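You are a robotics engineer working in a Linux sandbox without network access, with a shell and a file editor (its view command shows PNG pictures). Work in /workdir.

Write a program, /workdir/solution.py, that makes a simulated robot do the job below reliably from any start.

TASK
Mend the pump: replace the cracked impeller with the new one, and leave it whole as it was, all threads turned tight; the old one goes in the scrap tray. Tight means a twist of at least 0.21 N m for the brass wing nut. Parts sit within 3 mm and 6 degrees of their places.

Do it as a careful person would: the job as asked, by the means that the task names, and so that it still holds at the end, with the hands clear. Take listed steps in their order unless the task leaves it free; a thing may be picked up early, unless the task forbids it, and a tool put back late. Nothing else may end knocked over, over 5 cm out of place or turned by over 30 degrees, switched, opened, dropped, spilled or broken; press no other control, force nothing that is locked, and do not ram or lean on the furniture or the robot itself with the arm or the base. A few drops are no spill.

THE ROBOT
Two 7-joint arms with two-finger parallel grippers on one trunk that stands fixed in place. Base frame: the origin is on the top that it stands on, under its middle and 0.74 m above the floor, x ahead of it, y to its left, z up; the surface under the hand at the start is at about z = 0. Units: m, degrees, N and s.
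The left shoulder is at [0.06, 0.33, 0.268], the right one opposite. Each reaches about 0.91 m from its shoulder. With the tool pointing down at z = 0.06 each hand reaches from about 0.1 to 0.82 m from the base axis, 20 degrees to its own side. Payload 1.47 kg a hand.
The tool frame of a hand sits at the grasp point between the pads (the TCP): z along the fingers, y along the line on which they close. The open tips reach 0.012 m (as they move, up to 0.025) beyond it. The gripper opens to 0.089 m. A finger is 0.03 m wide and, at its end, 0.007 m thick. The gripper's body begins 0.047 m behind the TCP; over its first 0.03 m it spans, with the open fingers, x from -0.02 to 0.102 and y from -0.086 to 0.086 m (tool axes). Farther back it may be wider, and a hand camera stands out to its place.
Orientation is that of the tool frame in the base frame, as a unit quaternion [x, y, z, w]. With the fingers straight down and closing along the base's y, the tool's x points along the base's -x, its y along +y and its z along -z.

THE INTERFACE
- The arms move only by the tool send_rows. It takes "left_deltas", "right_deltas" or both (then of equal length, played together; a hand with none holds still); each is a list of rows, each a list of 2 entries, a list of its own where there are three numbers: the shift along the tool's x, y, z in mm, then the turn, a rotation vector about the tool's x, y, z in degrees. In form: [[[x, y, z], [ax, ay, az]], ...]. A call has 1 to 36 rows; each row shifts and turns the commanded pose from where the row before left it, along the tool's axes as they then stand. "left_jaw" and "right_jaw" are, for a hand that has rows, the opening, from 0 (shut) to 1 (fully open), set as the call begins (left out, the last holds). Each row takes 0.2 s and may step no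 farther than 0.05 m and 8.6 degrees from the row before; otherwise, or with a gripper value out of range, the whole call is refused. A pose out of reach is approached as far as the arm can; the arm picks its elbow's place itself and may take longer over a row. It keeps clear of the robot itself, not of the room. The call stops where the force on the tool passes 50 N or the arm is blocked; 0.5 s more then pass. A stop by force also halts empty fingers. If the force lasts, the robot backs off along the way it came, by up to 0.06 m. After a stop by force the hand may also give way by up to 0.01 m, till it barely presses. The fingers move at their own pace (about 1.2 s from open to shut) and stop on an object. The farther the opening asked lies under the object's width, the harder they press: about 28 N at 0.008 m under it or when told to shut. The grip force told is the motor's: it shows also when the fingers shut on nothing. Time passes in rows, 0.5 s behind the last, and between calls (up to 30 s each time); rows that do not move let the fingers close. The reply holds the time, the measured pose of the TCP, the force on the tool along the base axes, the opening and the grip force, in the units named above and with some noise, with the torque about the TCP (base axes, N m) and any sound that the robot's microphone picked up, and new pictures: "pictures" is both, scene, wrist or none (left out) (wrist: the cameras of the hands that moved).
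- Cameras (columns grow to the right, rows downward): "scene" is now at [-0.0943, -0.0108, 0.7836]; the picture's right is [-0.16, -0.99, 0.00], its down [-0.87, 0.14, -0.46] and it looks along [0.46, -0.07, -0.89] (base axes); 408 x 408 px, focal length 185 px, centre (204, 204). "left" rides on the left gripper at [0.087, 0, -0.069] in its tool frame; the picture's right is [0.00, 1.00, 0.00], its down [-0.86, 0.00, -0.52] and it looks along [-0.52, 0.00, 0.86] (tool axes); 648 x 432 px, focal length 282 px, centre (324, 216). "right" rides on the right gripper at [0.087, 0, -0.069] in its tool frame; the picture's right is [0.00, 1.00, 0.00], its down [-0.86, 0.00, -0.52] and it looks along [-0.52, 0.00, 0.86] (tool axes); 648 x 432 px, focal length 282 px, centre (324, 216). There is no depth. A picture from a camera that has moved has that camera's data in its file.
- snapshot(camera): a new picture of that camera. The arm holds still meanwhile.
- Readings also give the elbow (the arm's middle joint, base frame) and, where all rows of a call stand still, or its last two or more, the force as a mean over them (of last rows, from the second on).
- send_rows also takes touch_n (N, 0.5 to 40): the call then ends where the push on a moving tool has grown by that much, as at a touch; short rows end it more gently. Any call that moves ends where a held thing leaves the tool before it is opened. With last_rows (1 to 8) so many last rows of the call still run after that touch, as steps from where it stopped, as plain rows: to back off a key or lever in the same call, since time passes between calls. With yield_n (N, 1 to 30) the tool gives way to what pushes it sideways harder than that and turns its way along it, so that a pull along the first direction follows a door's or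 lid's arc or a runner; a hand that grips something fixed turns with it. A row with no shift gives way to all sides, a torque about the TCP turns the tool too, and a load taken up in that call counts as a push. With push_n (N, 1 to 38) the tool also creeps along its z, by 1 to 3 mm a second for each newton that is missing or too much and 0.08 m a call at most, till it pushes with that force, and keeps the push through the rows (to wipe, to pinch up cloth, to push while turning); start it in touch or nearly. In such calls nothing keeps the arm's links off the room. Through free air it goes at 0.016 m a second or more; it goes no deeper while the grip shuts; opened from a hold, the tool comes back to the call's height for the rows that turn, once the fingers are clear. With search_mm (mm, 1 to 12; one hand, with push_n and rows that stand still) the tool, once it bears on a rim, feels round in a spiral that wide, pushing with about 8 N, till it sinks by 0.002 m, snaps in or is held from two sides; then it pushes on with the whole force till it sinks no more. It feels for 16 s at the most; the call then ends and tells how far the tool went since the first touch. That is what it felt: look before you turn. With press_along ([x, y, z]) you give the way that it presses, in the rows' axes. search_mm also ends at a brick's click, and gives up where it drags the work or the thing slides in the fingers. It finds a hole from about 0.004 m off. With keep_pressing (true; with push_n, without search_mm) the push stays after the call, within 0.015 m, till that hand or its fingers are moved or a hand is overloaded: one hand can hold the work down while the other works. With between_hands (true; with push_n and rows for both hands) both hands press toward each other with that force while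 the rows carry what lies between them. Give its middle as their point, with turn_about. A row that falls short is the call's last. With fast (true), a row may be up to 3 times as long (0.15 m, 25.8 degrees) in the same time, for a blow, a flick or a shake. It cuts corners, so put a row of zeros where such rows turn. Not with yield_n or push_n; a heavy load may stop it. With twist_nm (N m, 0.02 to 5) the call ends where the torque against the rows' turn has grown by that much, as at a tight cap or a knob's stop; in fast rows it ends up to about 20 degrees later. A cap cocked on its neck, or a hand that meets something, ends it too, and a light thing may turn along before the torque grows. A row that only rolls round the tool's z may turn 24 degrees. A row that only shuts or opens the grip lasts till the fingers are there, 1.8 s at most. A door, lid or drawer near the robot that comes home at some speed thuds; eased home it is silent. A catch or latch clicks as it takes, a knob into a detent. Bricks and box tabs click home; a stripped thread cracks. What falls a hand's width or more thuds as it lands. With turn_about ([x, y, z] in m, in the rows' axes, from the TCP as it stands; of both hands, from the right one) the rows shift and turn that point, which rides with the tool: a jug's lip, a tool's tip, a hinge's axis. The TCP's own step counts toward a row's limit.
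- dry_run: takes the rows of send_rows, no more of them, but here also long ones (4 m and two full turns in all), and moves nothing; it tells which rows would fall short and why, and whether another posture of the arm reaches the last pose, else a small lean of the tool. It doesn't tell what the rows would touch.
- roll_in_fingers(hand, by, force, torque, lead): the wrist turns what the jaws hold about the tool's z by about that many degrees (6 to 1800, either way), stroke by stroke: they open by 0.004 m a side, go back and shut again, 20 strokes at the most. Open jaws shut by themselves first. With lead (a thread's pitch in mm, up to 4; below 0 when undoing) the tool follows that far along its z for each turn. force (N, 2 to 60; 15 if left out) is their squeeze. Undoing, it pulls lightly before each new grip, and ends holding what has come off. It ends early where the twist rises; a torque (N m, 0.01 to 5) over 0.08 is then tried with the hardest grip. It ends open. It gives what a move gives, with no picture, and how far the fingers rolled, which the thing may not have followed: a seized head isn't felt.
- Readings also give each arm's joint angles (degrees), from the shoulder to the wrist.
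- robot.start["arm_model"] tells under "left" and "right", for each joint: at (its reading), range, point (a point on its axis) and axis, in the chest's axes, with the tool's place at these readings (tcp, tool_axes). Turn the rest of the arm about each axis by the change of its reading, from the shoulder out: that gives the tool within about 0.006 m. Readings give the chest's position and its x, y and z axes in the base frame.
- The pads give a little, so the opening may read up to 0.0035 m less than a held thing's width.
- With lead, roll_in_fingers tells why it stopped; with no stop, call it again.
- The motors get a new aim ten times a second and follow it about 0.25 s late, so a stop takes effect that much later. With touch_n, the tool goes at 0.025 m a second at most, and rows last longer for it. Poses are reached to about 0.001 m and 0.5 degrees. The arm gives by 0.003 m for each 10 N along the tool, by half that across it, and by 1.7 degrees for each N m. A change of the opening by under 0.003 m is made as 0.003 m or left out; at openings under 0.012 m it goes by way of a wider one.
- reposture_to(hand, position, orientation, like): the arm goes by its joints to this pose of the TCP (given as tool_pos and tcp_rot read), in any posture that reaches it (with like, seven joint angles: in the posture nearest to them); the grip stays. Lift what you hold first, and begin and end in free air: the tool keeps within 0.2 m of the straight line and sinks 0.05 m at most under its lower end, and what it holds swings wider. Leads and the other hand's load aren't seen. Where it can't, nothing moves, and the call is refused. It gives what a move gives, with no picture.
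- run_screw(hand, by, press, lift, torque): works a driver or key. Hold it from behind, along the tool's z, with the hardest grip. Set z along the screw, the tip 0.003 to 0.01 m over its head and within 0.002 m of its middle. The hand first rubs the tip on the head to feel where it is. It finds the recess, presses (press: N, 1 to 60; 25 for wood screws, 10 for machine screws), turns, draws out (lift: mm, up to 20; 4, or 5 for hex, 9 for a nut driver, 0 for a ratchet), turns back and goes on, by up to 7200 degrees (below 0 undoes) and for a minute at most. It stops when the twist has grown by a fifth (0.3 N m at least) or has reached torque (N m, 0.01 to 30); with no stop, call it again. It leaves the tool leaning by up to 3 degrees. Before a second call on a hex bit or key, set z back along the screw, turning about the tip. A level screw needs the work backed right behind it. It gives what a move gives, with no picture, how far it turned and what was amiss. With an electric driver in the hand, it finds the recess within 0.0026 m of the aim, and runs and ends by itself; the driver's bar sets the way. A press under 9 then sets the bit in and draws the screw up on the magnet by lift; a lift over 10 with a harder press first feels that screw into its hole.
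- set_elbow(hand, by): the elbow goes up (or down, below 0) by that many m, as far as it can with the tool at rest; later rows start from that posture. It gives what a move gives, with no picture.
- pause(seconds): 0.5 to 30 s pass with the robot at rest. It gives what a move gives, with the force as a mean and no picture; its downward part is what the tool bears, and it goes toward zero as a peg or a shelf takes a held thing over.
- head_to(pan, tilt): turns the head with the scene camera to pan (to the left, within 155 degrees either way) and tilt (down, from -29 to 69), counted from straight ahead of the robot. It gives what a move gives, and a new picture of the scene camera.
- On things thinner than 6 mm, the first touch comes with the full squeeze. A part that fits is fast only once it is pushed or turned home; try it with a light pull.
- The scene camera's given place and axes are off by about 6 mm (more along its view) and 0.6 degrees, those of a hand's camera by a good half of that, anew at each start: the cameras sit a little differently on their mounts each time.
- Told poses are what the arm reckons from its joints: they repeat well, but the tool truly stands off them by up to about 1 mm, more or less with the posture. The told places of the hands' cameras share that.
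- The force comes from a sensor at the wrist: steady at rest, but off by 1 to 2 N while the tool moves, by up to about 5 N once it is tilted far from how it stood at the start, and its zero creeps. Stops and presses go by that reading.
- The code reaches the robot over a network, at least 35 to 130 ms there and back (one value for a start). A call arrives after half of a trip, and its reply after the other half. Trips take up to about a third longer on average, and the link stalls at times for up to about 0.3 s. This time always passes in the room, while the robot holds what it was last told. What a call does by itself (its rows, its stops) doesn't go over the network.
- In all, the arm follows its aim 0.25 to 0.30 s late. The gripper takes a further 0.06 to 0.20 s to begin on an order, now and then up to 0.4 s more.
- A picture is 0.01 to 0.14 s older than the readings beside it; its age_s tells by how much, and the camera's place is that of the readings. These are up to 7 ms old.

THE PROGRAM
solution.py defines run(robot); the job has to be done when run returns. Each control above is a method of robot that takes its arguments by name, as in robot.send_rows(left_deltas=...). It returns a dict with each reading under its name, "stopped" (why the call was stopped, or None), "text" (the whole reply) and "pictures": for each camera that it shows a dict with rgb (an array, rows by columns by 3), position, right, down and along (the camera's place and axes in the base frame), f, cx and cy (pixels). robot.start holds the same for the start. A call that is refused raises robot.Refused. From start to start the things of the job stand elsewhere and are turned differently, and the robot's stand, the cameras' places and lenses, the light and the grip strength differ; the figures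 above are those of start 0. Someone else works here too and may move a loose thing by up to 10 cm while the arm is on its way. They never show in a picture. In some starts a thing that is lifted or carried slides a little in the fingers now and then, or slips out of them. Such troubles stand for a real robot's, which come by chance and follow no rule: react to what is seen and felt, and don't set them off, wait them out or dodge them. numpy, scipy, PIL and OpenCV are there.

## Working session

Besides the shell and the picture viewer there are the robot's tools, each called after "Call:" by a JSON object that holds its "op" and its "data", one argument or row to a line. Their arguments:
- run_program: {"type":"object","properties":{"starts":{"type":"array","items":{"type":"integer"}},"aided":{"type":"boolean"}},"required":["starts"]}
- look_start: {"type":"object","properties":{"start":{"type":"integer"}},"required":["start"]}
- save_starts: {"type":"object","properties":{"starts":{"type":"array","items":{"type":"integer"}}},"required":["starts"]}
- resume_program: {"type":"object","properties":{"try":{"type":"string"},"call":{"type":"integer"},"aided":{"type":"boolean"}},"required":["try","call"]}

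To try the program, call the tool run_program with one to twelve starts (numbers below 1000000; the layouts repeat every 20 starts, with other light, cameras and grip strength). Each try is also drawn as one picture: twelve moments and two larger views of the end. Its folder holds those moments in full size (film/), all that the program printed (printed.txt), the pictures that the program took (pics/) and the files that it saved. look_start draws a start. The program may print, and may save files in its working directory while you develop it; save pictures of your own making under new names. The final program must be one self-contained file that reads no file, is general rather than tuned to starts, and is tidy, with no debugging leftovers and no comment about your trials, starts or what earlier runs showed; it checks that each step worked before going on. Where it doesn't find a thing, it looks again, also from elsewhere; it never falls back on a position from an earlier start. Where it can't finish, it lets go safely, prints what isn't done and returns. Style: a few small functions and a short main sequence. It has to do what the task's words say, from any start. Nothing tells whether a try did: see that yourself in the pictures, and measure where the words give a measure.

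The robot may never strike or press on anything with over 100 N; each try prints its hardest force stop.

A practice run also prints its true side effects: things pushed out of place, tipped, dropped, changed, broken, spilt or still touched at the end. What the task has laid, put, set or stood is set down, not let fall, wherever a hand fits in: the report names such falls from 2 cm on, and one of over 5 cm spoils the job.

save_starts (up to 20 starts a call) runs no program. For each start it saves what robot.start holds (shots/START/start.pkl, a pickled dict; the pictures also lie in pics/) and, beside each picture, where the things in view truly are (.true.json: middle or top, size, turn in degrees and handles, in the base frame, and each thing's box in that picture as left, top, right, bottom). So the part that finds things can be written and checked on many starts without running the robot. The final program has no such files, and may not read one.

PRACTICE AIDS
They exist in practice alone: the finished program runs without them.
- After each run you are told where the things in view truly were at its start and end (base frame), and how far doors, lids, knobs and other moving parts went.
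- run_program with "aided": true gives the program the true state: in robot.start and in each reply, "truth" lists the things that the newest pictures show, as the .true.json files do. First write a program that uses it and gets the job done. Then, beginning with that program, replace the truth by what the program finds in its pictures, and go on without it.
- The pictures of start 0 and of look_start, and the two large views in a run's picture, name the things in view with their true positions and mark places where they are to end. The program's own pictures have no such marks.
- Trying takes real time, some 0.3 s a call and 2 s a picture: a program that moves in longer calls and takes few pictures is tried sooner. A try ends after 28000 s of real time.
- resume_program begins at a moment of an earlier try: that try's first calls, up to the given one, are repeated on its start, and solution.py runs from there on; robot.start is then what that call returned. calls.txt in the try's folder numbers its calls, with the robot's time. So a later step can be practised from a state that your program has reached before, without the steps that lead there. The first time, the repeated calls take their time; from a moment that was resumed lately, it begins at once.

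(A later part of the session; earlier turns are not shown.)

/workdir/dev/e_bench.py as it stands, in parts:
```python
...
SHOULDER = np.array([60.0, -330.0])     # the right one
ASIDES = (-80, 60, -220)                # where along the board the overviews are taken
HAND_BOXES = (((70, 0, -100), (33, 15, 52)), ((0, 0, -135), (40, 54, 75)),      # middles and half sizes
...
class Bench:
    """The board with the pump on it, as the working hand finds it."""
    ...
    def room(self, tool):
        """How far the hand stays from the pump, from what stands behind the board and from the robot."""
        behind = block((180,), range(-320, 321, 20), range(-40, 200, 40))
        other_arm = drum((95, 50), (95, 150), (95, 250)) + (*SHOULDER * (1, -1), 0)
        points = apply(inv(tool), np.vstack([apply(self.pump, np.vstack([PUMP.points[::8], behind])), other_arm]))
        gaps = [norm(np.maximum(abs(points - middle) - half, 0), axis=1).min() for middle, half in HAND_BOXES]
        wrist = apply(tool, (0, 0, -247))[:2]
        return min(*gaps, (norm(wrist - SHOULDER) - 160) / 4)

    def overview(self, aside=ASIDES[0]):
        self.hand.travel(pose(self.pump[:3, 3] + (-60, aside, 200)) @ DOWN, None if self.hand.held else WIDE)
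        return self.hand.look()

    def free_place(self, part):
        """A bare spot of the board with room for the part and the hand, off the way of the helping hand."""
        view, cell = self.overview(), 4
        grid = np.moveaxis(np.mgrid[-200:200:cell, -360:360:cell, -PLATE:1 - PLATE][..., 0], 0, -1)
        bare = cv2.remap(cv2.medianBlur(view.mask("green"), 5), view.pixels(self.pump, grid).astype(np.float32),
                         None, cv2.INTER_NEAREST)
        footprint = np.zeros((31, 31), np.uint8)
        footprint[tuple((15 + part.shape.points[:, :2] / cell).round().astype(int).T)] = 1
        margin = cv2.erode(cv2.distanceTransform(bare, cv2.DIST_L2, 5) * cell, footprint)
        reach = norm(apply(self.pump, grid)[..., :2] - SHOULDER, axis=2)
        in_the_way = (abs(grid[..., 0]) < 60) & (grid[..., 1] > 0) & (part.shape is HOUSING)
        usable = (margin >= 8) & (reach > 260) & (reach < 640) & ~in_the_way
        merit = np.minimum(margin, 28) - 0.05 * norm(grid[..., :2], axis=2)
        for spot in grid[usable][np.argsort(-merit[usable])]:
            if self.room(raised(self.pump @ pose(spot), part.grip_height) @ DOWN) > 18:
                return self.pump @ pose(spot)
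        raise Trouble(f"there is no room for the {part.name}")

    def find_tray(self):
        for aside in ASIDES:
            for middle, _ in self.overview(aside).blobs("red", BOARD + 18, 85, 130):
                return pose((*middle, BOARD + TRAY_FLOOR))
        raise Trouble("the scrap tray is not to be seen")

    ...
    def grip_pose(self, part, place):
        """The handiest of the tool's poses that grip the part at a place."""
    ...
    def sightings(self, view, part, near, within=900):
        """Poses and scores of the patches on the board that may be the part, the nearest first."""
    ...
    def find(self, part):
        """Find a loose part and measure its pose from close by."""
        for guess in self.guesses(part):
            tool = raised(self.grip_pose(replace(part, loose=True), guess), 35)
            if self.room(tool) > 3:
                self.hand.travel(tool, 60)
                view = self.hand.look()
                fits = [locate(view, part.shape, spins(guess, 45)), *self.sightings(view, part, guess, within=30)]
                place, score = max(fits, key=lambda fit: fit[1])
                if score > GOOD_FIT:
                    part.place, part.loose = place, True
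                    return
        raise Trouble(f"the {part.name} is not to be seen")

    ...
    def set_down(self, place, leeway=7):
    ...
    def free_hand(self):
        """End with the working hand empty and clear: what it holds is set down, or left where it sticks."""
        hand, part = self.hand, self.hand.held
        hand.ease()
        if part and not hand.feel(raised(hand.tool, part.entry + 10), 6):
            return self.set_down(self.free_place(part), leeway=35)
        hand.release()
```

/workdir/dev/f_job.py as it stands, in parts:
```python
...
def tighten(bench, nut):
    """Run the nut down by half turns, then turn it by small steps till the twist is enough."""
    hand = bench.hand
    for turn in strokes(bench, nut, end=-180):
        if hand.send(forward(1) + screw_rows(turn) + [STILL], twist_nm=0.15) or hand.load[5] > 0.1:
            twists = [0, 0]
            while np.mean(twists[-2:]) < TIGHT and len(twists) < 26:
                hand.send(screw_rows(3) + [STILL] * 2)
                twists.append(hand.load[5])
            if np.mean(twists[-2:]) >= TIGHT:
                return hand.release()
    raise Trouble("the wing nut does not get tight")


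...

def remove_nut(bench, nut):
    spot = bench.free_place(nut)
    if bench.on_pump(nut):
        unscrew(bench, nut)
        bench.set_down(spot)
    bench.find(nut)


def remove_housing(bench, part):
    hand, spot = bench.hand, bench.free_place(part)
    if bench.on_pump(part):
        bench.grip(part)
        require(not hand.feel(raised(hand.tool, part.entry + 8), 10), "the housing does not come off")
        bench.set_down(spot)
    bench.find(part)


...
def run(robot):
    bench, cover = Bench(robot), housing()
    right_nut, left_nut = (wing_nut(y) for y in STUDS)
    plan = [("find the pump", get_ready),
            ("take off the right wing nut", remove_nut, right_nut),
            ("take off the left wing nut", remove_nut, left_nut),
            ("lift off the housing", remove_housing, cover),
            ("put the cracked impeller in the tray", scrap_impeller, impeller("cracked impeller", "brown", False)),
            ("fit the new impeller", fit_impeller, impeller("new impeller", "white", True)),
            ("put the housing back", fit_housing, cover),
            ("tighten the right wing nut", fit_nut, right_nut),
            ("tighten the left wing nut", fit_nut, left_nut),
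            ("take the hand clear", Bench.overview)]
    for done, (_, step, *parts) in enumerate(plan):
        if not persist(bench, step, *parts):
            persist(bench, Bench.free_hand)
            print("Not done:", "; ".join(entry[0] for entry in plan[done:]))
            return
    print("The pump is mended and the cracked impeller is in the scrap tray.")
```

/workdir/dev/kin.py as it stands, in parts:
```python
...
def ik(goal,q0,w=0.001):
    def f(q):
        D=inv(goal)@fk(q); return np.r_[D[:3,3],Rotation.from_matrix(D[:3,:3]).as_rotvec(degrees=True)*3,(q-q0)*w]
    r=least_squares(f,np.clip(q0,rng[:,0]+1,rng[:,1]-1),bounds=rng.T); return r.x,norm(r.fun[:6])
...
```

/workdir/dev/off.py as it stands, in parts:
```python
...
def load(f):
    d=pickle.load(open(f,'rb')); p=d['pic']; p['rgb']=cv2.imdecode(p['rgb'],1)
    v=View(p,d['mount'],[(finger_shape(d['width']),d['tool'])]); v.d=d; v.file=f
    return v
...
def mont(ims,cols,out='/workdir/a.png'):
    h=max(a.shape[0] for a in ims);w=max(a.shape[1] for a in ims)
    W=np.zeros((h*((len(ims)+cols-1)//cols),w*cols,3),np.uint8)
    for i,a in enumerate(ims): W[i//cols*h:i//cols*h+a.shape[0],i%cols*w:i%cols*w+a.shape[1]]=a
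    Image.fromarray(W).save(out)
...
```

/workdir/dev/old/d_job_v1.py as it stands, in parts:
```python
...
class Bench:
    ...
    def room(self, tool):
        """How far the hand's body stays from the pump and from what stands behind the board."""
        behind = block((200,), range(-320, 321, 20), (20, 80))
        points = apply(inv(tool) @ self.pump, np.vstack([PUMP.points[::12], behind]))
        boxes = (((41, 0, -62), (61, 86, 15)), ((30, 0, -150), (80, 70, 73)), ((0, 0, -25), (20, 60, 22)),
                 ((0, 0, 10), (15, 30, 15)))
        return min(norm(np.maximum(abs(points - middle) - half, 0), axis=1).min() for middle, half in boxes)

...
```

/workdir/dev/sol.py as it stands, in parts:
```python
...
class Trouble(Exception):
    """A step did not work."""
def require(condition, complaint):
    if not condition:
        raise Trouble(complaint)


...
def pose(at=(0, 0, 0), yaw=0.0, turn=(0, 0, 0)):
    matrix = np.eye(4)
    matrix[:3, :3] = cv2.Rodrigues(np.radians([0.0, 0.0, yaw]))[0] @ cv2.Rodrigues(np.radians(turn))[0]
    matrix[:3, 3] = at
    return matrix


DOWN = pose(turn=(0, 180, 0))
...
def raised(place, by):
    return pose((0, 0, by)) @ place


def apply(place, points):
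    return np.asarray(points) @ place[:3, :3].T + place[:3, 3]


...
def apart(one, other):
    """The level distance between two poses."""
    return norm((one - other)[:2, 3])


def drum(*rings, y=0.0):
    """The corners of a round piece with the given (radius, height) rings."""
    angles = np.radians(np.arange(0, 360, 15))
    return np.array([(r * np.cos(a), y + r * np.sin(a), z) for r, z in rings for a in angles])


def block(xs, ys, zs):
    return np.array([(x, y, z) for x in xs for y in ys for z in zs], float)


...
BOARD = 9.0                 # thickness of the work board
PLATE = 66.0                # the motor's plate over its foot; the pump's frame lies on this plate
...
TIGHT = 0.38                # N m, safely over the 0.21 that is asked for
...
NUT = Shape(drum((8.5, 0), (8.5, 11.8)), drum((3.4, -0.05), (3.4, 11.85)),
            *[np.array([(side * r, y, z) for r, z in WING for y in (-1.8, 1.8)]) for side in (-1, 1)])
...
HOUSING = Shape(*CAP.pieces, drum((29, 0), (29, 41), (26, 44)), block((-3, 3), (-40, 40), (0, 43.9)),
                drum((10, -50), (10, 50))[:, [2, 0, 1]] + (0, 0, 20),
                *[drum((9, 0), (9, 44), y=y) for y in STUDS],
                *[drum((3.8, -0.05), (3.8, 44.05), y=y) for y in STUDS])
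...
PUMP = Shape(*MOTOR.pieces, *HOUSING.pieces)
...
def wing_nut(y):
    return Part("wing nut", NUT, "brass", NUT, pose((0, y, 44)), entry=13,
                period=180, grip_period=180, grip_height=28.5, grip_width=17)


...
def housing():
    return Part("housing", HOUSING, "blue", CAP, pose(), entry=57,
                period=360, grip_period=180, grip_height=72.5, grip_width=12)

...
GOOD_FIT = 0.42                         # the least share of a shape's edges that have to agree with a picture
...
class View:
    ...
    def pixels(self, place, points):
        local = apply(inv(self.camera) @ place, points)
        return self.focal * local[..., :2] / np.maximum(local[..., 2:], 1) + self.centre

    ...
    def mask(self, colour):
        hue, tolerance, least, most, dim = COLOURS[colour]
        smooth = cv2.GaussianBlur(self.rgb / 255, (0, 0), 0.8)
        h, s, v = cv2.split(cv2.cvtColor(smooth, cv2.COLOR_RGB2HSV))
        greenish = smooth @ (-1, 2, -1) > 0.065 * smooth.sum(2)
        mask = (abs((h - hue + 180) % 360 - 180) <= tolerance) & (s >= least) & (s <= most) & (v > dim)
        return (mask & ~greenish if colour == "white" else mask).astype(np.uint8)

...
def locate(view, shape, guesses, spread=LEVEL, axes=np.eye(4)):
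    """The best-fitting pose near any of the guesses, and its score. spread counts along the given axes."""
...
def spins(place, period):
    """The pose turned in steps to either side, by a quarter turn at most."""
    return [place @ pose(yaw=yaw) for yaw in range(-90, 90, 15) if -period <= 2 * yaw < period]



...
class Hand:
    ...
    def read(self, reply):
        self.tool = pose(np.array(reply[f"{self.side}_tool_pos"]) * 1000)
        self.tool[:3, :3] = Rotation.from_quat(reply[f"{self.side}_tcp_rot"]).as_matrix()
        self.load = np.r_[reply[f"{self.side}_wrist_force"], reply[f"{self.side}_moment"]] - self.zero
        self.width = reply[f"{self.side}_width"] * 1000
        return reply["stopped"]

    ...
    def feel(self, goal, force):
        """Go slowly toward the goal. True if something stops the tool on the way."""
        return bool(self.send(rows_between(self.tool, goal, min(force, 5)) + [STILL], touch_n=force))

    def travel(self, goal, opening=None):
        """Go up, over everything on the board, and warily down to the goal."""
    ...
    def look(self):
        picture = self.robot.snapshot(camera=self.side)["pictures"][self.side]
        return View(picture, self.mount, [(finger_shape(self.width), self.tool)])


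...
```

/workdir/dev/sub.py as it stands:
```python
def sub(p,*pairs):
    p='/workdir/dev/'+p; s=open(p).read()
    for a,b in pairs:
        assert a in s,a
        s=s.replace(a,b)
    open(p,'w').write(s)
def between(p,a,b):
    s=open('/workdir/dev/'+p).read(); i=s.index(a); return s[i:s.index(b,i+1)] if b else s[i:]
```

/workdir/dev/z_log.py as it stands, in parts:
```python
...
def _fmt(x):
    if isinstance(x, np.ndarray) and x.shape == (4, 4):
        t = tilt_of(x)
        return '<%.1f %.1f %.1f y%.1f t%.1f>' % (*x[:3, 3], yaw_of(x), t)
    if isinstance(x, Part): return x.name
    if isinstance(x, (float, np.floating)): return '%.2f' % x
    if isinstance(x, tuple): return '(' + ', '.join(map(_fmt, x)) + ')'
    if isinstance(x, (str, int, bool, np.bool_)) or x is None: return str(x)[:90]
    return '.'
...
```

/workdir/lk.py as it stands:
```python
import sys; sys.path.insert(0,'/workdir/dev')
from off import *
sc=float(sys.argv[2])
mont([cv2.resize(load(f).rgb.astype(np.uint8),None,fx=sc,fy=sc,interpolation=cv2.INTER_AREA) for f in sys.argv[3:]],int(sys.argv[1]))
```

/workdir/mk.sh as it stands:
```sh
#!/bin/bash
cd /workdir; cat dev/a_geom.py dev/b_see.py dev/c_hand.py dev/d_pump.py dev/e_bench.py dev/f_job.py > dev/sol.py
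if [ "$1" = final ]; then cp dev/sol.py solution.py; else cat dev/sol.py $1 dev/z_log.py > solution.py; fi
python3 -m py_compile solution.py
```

Call:
{"op": "resume_program", "data": {
  "try": "018_start40",
  "call": 484
}}

```text
start 40: the program ran to its end; ended at 832 s after 92 calls; force stops 0; side effects: pump nut0 is still touched; picture: runs/019_start40/film.png
truly, at the start (base frame, m): new impeller middle [0.189, -0.133, 0.023], turned 38.0 degrees; pump housing middle [0.295, 0.08, 0.106], turned -90.0 degrees; brass wing nut middle [0.295, 0.127, 0.129], turned -90.0 degrees; brass wing nut middle [0.295, 0.033, 0.129], turned -90.0 degrees; scrap tray top [0.37, -0.145, 0.013], turned -90.0 degrees; scrap tray middle [0.37, -0.145, 0.02], turned -90.0 degrees; pump motor middle [0.295, 0.08, 0.071], turned -90.0 degrees; drain pump leaflet middle [0.565, 0.08, 0.133], turned -90.0 degrees; green work board middle [0.315, 0.08, 0.005], turned -90.0 degrees
truly, at the end (base frame, m): pump housing middle [0.297, 0.081, 0.106], turned -90.0 degrees; brass wing nut middle [0.32, 0.06, 0.171], turned 0.0 degrees; brass wing nut middle [0.297, 0.034, 0.129], turned -28.0 degrees; cracked impeller middle [0.368, -0.145, 0.027], turned -90.0 degrees; scrap tray top [0.371, -0.145, 0.013], turned -90.0 degrees; pump motor middle [0.297, 0.081, 0.071], turned -90.0 degrees; green work board middle [0.316, 0.08, 0.005], turned -90.0 degrees; drain pump leaflet middle [0.565, 0.08, 0.133], turned -90.0 degrees; scrap tray middle [0.371, -0.145, 0.02], turned -90.0 degrees; yellow t-shirt middle [0.274, 0.614, 0.032], its own corners (two of the hem, then the upper outer ends) [[0.185, 0.606, 0.002], [0.259, 0.619, 0.001], [0.318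, 0.516, 0.001], [0.215, 0.69, 0.001]], the middle of its top edge [0.361, 0.591, 0.002], 22% lying open
40 15 156( meet the robot's body) 124( meet the robot's body) 132 156 300( meet the robot's body)
40 0 172( meet the robot's body) 140( meet the robot's body) 132 156 172
40 -17 172( meet the robot's body) 172( meet the robot's body) 148( meet the robot's body) 156 172
40 -45 140( meet the robot's body) 172( meet the robot's body) 172( meet the robot's body) 164( meet the robot's body) 172
40 -90 140( meet the robot's body) 124 132 156 172
40 -180 132 every row is in reach 140 156 172
180 15 172 180 164 172 180
180 0 172 188 196 172 188
180 -17 164 188 212 204 180
180 -45 148 164 196 228 212
180 -90 every row is in reach 132 148 172 236
180 -180 124 132 156 164 180
230 15 156 164 164 164 196
230 0 156 164 188 172 188
230 -17 148 164 196 204 180
230 -45 132 140 180 220 220
230 -90 124 140 156 164 228
230 -180 every row is in reach every row is in reach 140 156 188
```

```bash
cd /workdir && python3 - <<'E'
import sys; sys.path.insert(0,'dev')
from sub import *
sub('e_bench.py',(between('e_bench.py','    def free_place','    def find_tray'),'''    def free_places(self, *parts):
        """A bare spot of the board for each part, with room for the hand and off the way of the helping hand."""
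        view, cell, places = self.overview(), 4, []
        grid = np.moveaxis(np.mgrid[-200:200:cell, -360:360:cell, -PLATE:1 - PLATE][..., 0], 0, -1)
        bare = cv2.remap(cv2.medianBlur(view.mask("green"), 5), view.pixels(self.pump, grid).astype(np.float32),
                         None, cv2.INTER_NEAREST)
        reach = norm(apply(self.pump, grid)[..., :2] - SHOULDER, axis=2)
        for part in parts:
            footprint = np.zeros((31, 31), np.uint8)
            footprint[tuple((15 + part.shape.points[:, :2] / cell).round().astype(int).T)] = 1
            margin = cv2.erode(cv2.distanceTransform(bare, cv2.DIST_L2, 5) * cell, footprint)
            in_the_way = (abs(grid[..., 0]) < 60) & (grid[..., 1] > 0) & (part.shape is HOUSING)
            usable = (margin >= 8) & (reach > 260) & (reach < 640) & ~in_the_way
            merit = np.minimum(margin, 28) - 0.05 * norm(grid[..., :2], axis=2)
            tools = [pose((0, 0, part.grip_height), yaw) @ DOWN for yaw in (0, -15)]
            spot = next((spot for spot in grid[usable][np.argsort(-merit[usable])]
                         if all(self.room(self.pump @ pose(spot) @ tool) > 15 for tool in tools)), None)
            require(spot is not None, f"there is no room for the {part.name}")
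            bare[norm(grid - spot, axis=2) < abs(part.shape.points[:, :2]).max()] = 0
            places.append(self.pump @ pose(spot))
        return places

'''),
("""        behind = block((180,), range(-320, 321, 20), range(-40, 200, 40))
        other_arm = drum((95, 50), (95, 150), (95, 250)) + (*SHOULDER * (1, -1), 0)
        points = apply(inv(tool), np.vstack([apply(self.pump, np.vstack([PUMP.points[::8], behind])), other_arm]))
""","""        points = apply(inv(tool), np.vstack([apply(self.pump, np.vstack([PUMP.points[::8], BEHIND])), OTHER_ARM]))
"""),
("ASIDES = (","""OTHER_ARM = drum((115, 50), (115, 150), (115, 250)) + (*SHOULDER * (1, -1), 0)
BEHIND = block((180,), range(-320, 321, 20), range(-40, 200, 40))       # the board's far edge, in the pump's frame
ASIDES = ("""),
("self.set_down(self.free_place(part), leeway=35)","self.set_down(*self.free_places(part), leeway=35)"))
sub('f_job.py',("""def remove_nut(bench, nut):
    spot = bench.free_place(nut)""","""def remove_nut(bench, nut, cover):
    _, spot = bench.free_places(cover, nut)"""),("hand, spot = bench.hand, bench.free_place(part)","hand, (spot,) = bench.hand, bench.free_places(part)"),
("remove_nut, right_nut)","remove_nut, right_nut, cover)"),("remove_nut, left_nut)","remove_nut, left_nut, cover)"))
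sub('z_log.py',("    if isinstance(x, tuple):","    if isinstance(x, tuple) or isinstance(x, list) and len(x) < 3:"))
E
./mk.sh; cat > t2.py <<'E'
import sys; sys.path.insert(0,'dev')
from off import *
import re
ims=[];seen=set()
for r in sorted(glob.glob('runs/01[678]_start*'))[::-1]:
    s=int(r.split('start')[1])
    if s%20 in seen: continue
    seen.add(s%20)
    f=next(f for f in sorted(glob.glob(r+'/v*.pkl')) if pickle.load(open(f,'rb'))['by']=='overview')
    v=load(f); b=Bench.__new__(Bench); b.pump=v.d['pump']; b.overview=lambda: v
    t=time.time()
    try: P=b.free_places(housing(),wing_nut(0),wing_nut(0))
    except Trouble as e: print(s,e); P=[]
    print(s,b.pump[:2,3].round(),[(inv(b.pump)@p)[:2,3].round().tolist() for p in P],'%.1f'%(time.time()-t))
    a=v.rgb.astype(np.uint8).copy()
    for p,sh in zip(P,(HOUSING,NUT,NUT)):
        for u in v.pixels(p,sh.points*(1,1,0)): cv2.circle(a,tuple(int(x) for x in u),1,(255,0,255),-1)
    g=np.moveaxis(np.mgrid[190:-150:-2.1,330:-330:-2.1,-PLATE:1-PLATE][...,0],0,-1)
    ims.append(cv2.remap(a,v.pixels(b.pump,g).astype(np.float32),None,cv2.INTER_LINEAR))
mont(ims,4)
E
python3 t2.py
```

```text
59 [295. -19.] [[92.0, -144.0], [-88.0, -88.0], [-88.0, 92.0]] 0.1
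45 [295. 130.] [[-64.0, -140.0], [84.0, -112.0], [-48.0, -272.0]] 0.2
44 [295. 131.] [[-64.0, -140.0], [12.0, -260.0], [108.0, -272.0]] 0.3
43 [295.  80.] [[-64.0, -140.0], [-88.0, 92.0], [-16.0, 144.0]] 0.1
42 [346.  30.] [[-52.0, -160.0], [48.0, -124.0], [-44.0, 128.0]] 0.1
41 [344.  80.] [[-60.0, 152.0], [-88.0, -88.0], [84.0, -112.0]] 0.0
40 [295.  80.] [[-44.0, -160.0], [-88.0, 92.0], [48.0, -124.0]] 0.0
38 [295. -20.] [[60.0, 220.0], [-88.0, -88.0], [-88.0, 92.0]] 0.0
37 [294. -20.] [[60.0, 224.0], [-88.0, -88.0], [-88.0, 92.0]] 0.0
36 [345. -20.] [[-52.0, -160.0], [-88.0, 92.0], [48.0, -124.0]] 0.0
35 [345. 130.] [[-68.0, 116.0], [-88.0, -92.0], [48.0, -124.0]] 0.1
34 [345.  81.] [[-60.0, 152.0], [-88.0, -92.0], [-52.0, -132.0]] 0.0
33 [345. 131.] [[-60.0, -148.0], [-44.0, 128.0], [-88.0, 84.0]] 0.0
32 [345. 130.] [[-48.0, -160.0], [48.0, -124.0], [-44.0, 128.0]] 0.0
31 [346. 129.] [[-48.0, -160.0], [48.0, -124.0], [-44.0, 128.0]] 0.0
30 [345. 130.] [[-68.0, 116.0], [-88.0, -88.0], [48.0, -124.0]] 0.1
29 [345. 130.] [[-68.0, 116.0], [-88.0, -92.0], [-52.0, -132.0]] 0.0
28 [295. 180.] [[-60.0, -148.0], [48.0, -124.0], [104.0, -112.0]] 0.0Traceback (most recent call last):
  File "/workdir/t2.py", line 9, in <module>
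    f=next(f for f in sorted(glob.glob(r+'/v*.pkl')) if pickle.load(open(f,'rb'))['by']=='overview')
StopIteration
```

View /workdir/a.png

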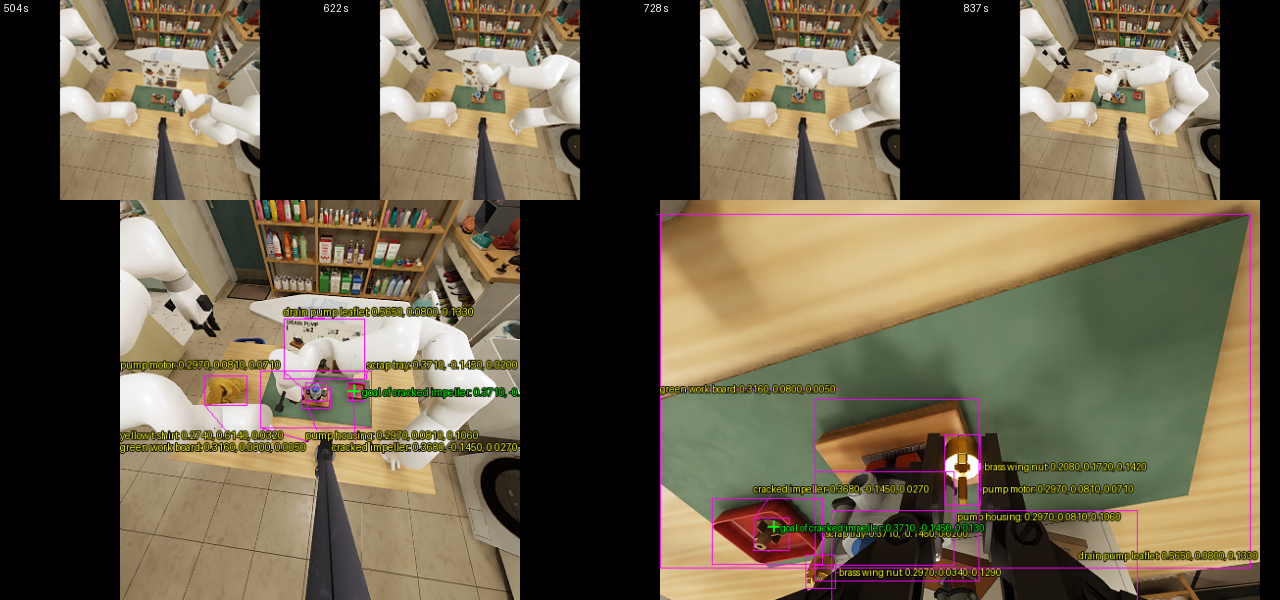

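```bash
cd /workdir && python3 - <<'E'
import sys; sys.path.insert(0,'dev')
from kin import *
for z in (80,225,275):
    q=np.array([25,-25,10,115,5,88,-140.]); out=[]
    for r in range(500,760,20):
        g=pose((60+r*np.cos(1.1),-330+r*np.sin(1.1),z))@DOWN
        q,e=ik(g,q); out.append('%d:%.0f/%.0f'%(r,e,q[3]))
    print(z,*out)
E
```

```text
80 500:0/121 520:0/116 540:0/111 560:0/106 580:0/100 600:0/94 620:0/88 640:0/81 660:0/73 680:0/64 700:0/53 720:0/32 740:10/23
225 500:0/110 520:0/106 540:0/100 560:0/95 580:0/89 600:0/83 620:0/76 640:0/68 660:0/58 680:0/44 700:4/23 720:15/23 740:25/23
275 500:0/104 520:0/99 540:0/94 560:0/88 580:0/82 600:0/75 620:0/68 640:0/58 660:0/45 680:3/23 700:14/23 720:24/23 740:34/23
```

```bash
cd /workdir && python3 - <<'E'
import sys; sys.path.insert(0,'dev')
from sub import *
sub('e_bench.py',("""OTHER_ARM = drum((115, 50), (115, 150), (115, 250)) + (*SHOULDER * (1, -1), 0)
BEHIND = block((180,), range(-320, 321, 20), range(-40, 200, 40))       # the board's far edge, in the pump's frame
""","""BEHIND = np.array([(176 + 0.3 * z, y, z - BOARD - PLATE)      # the leaning leaflet, in the pump's frame
                   for y in range(-320, 321, 20) for z in range(0, 280, 20)])
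"""),
("np.vstack([apply(self.pump, np.vstack([PUMP.points[::8], BEHIND])), OTHER_ARM]))","np.vstack([PUMP.points[::8], BEHIND]))"),("points = apply(inv(tool), np","points = apply(inv(tool) @ self.pump, np"),
("""        wrist = apply(tool, (0, 0, -247))[:2]
        return min(*gaps, (norm(wrist - SHOULDER) - 160) / 4)
""","""        wrist, camera = apply(tool, [(0, 0, -247), (87, 0, -69)])[:, :2]
        other = SHOULDER * (1, -1)
        return min(*gaps, (norm(wrist - SHOULDER) - 160) / 4, norm(wrist - other) - 180, norm(camera - other) - 150)
"""),("(margin >= 8) & (reach > 260) & (reach < 640)","(margin >= 8) & (reach > 240) & (reach < 660)"),("abs(grid[..., 0]) < 60","abs(grid[..., 0]) < 50"),("@ tool) > 15 for","@ tool) > 12 for"))
E
./mk.sh; sed -i "s/runs\/01\[678\]_start/runs\/01[78]_start/" t2.py; python3 t2.py | cut -d' ' -f1- | tr -d ',' | sed 's/\.0//g' | paste - -
```

```text
59 [295. -19.] [[92 -144] [-88 -88] [-88 92]] 0.1	45 [295. 130.] [[-64 -140] [80 -108] [24 140]] 0.1
44 [295. 131.] [[-64 -140] [24 140] [124 -72]] 0.1	43 [295.  80.] [[-64 -140] [32 140] [120 -84]] 0.1
42 [346.  30.] [[-52 -160] [44 -124] [-44 124]] 0	41 [344.  80.] [[-52 160] [-88 -88] [80 -108]] 0
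40 [295.  80.] [[-44 -160] [48 -124] [0 144]] 0.1	38 [295. -20.] [[-52 168] [-88 -88] [-52 -128]] 0
37 [294. -20.] [[-52 168] [-88 -88] [-52 -128]] 0	36 [345. -20.] [[-52 -160] [-88 92] [-44 124]] 0
35 [345. 130.] [[-72 -104] [44 -124] [-44 124]] 0.1	34 [345.  81.] [[-52 160] [-88 -92] [-48 -132]] 0
33 [345. 131.] [[-60 -148] [-44 124] [120 -80]] 0	32 [345. 130.] [[-48 -160] [44 -124] [-44 124]] 0
31 [346. 129.] [[-48 -160] [44 -124] [-44 124]] 0	30 [345. 130.] [[0 -144] [-88 -88] [-44 124]] 0
29 [345. 130.] [[-68 -116] [-44 124] [124 -72]] 0	28 [295. 180.] [[-60 -148] [44 -124] [124 -72]] 0
```

View /workdir/a.png

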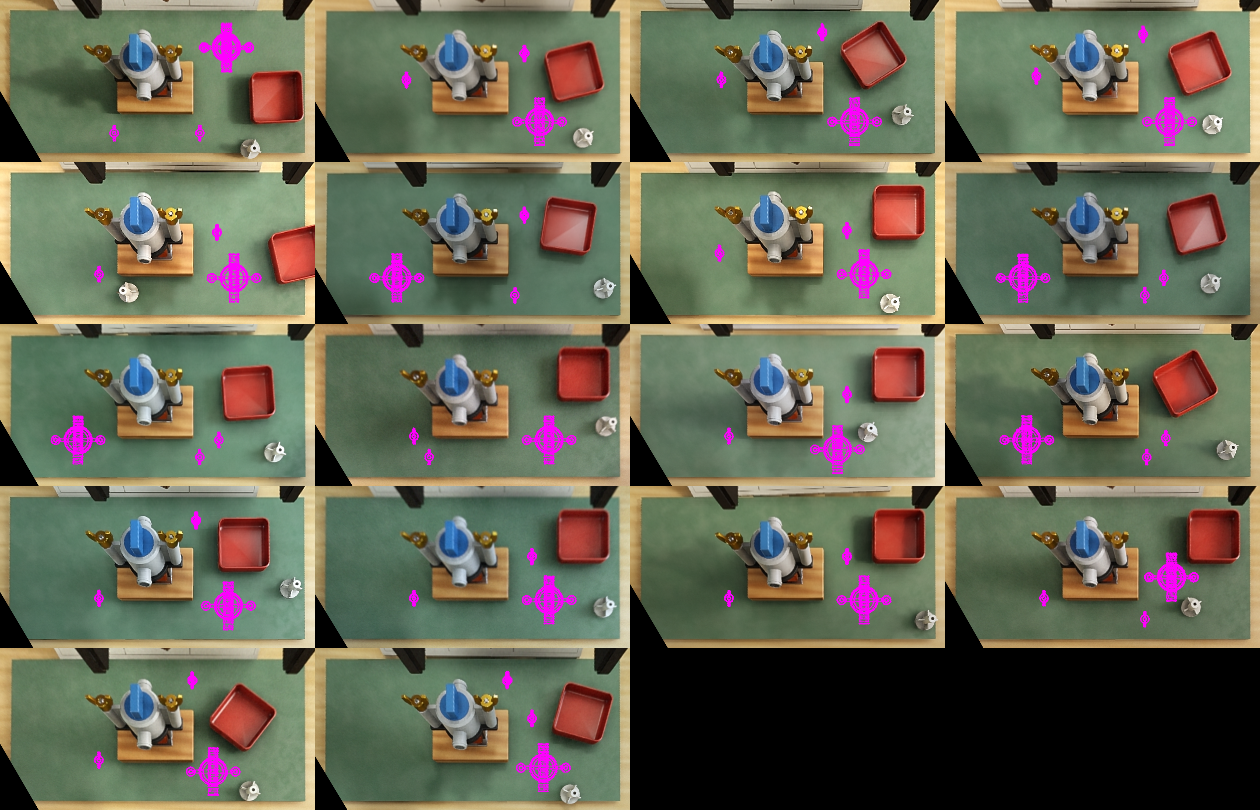

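```bash
cd /workdir && cat > tw.py <<'E'
import re,sys,glob
for f in sorted(sum([glob.glob('/workdir/runs/%s*/log.txt'%a) for a in sys.argv[1:]],[])):
    L=open(f).read().split('\n')
    for i,l in enumerate(L):
        if '> tighten' in l:
            j=next((k for k in range(i,len(L)) if 'LOOK' in L[k]),len(L)-1)
            T=[m for m in L[i+1:j] if ' tighten <' in m]
            v=[(float(re.search(r' y(\S+)',m)[1]),float(re.search(r'Mz (\S+)',m)[1]),'stopped' in m) for m in T]
            k=next((n for n,x in enumerate(v) if x[2] or x[1]>.1),0)
            print(f.split('/')[-2][4:],k,' '.join('%.0f:%.0f'%(a,b*100) for a,b,c in v[k:]),'|',*re.findall(r'nut \[\d+, -?\d+, 129\] y(\S+)',L[j])[:1])
E
python3 tw.py 017 018_start3[4-6]; grep -h SWEEP runs/*/log.txt | cut -c1-700 | tail -4
```

```text
start28 12 -29:-9 -32:13 -35:15 -38:20 -40:27 -43:33 -46:44 -49:38 | -24
start28 12 -19:-8 -21:16 -24:19 -27:19 -30:24 -33:28 -36:26 -39:33 -42:32 -45:41 -48:35 -51:41 -54:51 | -28
start29 12 -25:-20 -28:5 -31:12 -34:17 -36:20 -40:20 -42:29 -45:30 -48:39 -51:46 | -26
start29 12 -22:-13 -25:10 -28:13 -30:21 -34:17 -36:28 -39:36 -42:42 | -18
start30 12 -4:-8 -7:14 -10:13 -13:3 -16:6 -19:-3 -22:8 -25:7 -28:10 -31:17 -34:19 -37:28 -40:30 -42:28 -46:40 -48:39 | -23
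start30 11 -180:13 -183:6 -186:3 -189:8 -192:12 -195:11 -198:14 -201:18 -203:22 -206:15 -210:20 -212:22 -215:28 -218:31 -221:33 -224:43 | -19
start31 12 -27:-14 -30:5 -33:12 -36:13 -39:15 -42:20 -44:33 -48:39 -50:51 | -25
start31 12 -19:-18 -21:3 -24:9 -27:11 -30:15 -33:17 -36:26 -39:28 -42:32 -44:36 -47:40 | -22
start32 12 -26:-7 -28:10 -32:9 -34:20 -38:21 -40:33 -43:31 -46:36 -49:39 -52:44 | -27
start33 12 -21:-19 -24:6 -26:0 -30:9 -32:11 -35:16 -38:15 -41:31 -44:30 -47:36 -50:33 -53:37 -56:42 | -30
start33 12 -19:-19 -22:5 -24:1 -28:5 -30:10 -33:11 -36:21 -39:25 -42:31 -45:32 -48:42 -51:43 | -25
start34 12 -26:-17 -28:4 -31:8 -34:11 -37:20 -40:17 -43:24 -45:33 -48:50 | -23
start34 12 -16:-15 -18:11 -21:7 -24:10 -28:9 -30:9 -33:20 -36:16 -39:30 -42:31 -45:41 -48:41 | -23
start35 12 -25:-13 -28:9 -31:15 -34:19 -37:13 -39:27 -43:30 -45:42 -48:34 | -23
start35 12 -19:-19 -21:2 -24:5 -27:3 -30:10 -33:17 -36:17 -39:24 -42:31 -45:39 -48:36 | -22
start36 12 -38:-16 -40:3 -43:3 -46:6 -49:14 -52:16 -55:27 -57:56 | -31
start36 12 -18:-7 -20:10 -24:15 -26:18 -29:23 -32:28 -35:29 -38:28 -41:29 -44:37 -47:40 -50:40 | -25
SWEEP -88:-0.10 -86:-0.08 -84:-0.05 -82:-0.06 -80:-0.06 -78:-0.03 -76:-0.09 -74:-0.12 -72:-0.16 -70:-0.17 -68:-0.12 -66:-0.05 -64:-0.11 -62:-0.05 -60:-0.07 -58:-0.04 -56:-0.02 -54:-0.06 [('g nut', -90.0), ('g nut', -72.0), ('motor', -90.0)]
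SWEEP -56:0.03 -58:0.02 -60:0.03 -62:0.05 -64:0.04 -66:0.09 -68:0.10 -70:0.10 -72:0.14 -74:0.09 -76:0.10 -78:0.08 -80:0.11 -82:0.20 -84:0.11 -86:0.16 -88:0.13 -90:0.11 -92:0.09 -94:0.10 -96:0.08 -98:0.08 -100:0.06 -102:0.06 -104:0.07 -106:0.11 -108:0.12 -110:0.17 -112:0.21 -114:0.15 -116:0.13 -117:0.10 -119:0.30 -122:0.27 -124:0.34 [('g nut', -90.0), ('g nut', -100.0), ('motor', -90.0)]
SWEEP -122:-0.10 -120:-0.04 -118:-0.03 -116:-0.06 -114:-0.04 -113:-0.16 -110:-0.15 -109:-0.18 -107:-0.17 -104:-0.10 -102:-0.13 -100:-0.08 -98:-0.09 -96:-0.09 -94:-0.03 -92:-0.01 -90:0.02 -88:-0.01 -86:-0.11 -84:-0.08 -82:-0.12 -81:-0.17 -78:-0.17 -76:-0.18 -75:-0.23 -73:-0.20 -70:-0.23 -68:-0.23 -66:-0.21 -64:-0.06 -62:-0.10 -60:-0.13 [('g nut', -90.0), ('g nut', -84.0), ('motor', -90.0)]
SWEEP -62:0.08 -64:0.05 -66:0.00 -68:0.01 -70:0.13 -72:0.14 -74:0.14 -76:0.16 -78:0.13 -80:0.21 -81:0.13 -84:0.15 -86:0.14 -88:0.09 -90:0.10 -92:0.11 -94:0.09 -96:0.06 -98:0.05 -100:0.02 -102:0.04 -104:0.09 -106:0.08 -108:0.07 -110:0.14 -112:0.06 -114:0.11 -116:0.23 -118:0.22 -119:0.19 -122:0.31 -124:0.32 -125:0.34 -127:0.32 -129:0.26 -131:0.41 -133:0.44 -135:0.35 -137:0.35 -139:0.39 -141:0.43 -143:0.50 -145:0.63 -147:0.57 -149:0.65 -151:0.66 -153:0.65 -154:0.67 -157:0.75 -158:0.73 -161:0.86 -163:0.79 -165:0.80 -167:0.72 -169:0.73 [('g nut', -92.0), ('g nut', -136.0), ('motor', -92.0)]
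```

```bash
cd /workdir && python3 - <<'E'
import sys; sys.path.insert(0,'dev')
from sub import *
sub('f_job.py',("""            twists = [0, 0]
            while np.mean(twists[-2:]) < TIGHT and len(twists) < 26:""","""            twists = [0, 0, 0]
            while np.mean(twists[-3:]) < TIGHT and len(twists) < 27:"""),("twists[-2:]) >= TIGHT","twists[-3:]) >= TIGHT"))
sub('e_bench.py',(between('e_bench.py','            tool = raised(self.grip_pose(replace','        raise Trouble(f"the {part.name} is not to be seen")'),
'''            tool = raised(self.grip_pose(replace(part, loose=True), guess), 35)
            self.hand.travel(tool if self.room(tool) > 3 else raised(tool, 60), 60)
            view = self.hand.look()
            fits = [locate(view, part.shape, spins(guess, 45)), *self.sightings(view, part, guess, within=30)]
            place, score = max(fits, key=lambda fit: fit[1])
            if score > GOOD_FIT:
                part.place, part.loose = place, True
                return
'''),
("""        if part and not hand.feel""","""        if part and part.place[2, 3] < PLATE and apart(hand.tool @ hand.grasp, part.place) < 10:
            hand.feel(part.place @ inv(hand.grasp), 3)
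        elif part and not hand.feel"""))
E
./mk.sh; python3 lk.py 3 0.66 $(grep -A400 '> fit_nut #557' runs/017_start32/log.txt | grep -o 'LOOK v[0-9]*' | head -9 | sed 's/LOOK /runs\/017_start32\//; s/$/.pkl/'); sed -n '820,860p' runs/017_start32/log.txt | grep 'LOOK\|locate' | sed 's/^ *//' | cut -c1-120
```

```text
LOOK v0560 
= locate ['NUT'] 1 <255.4 221.9 9.0 y-15.2 t0.0> -> (<255.7 222.1 9.0 y-15.3 t0.0>, 0.00)
= locate ['NUT'] 12 <223.8 66.6 9.0 y-105.2 t0.0> -> (<218.4 67.3 9.0 y-60.3 t0.0>, 0.42)
LOOK v0563 
= locate ['NUT'] 12 <224.6 54.6 9.0 y-105.2 t0.0> -> (<223.3 56.2 9.0 y-106.8 t0.0>, 0.41)
LOOK v0566 
= locate ['NUT'] 1 <223.3 56.2 9.0 y-106.8 t0.0> -> (<223.6 56.1 9.0 y-108.0 t0.0>, 0.29)
= locate ['NUT'] 12 <225.3 52.9 9.0 y-196.8 t0.0> -> (<225.0 55.4 9.0 y-153.3 t0.0>, 0.37)
LOOK v0569 
= locate ['NUT'] 12 <224.3 57.8 9.0 y-105.2 t0.0> -> (<224.3 53.4 9.0 y15.3 t0.0>, 0.49)
LOOK v0572 
= locate ['NUT'] 1 <224.3 53.4 9.0 y15.3 t0.0> -> (<225.7 53.6 9.0 y14.6 t0.0>, 0.28)
= locate ['NUT'] 12 <212.5 51.6 9.0 y-74.7 t0.0> -> (<218.6 51.9 9.0 y57.3 t0.0>, 0.29)
LOOK v0575 cracked impeller [416, -93, 27] y-89 t0
= locate ['NUT'] 12 <224.7 53.2 9.0 y-105.2 t0.0> -> (<226.5 52.3 9.0 y-37.6 t0.0>, 0.44)
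LOOK v0578 
= locate ['NUT'] 1 <226.5 52.3 9.0 y-37.6 t0.0> -> (<224.7 53.9 9.0 y-27.9 t0.0>, 0.25)
= locate ['NUT'] 12 <223.2 52.4 9.0 y-127.6 t0.0> -> (<218.1 56.6 9.0 y-17.5 t0.0>, 0.35)
```

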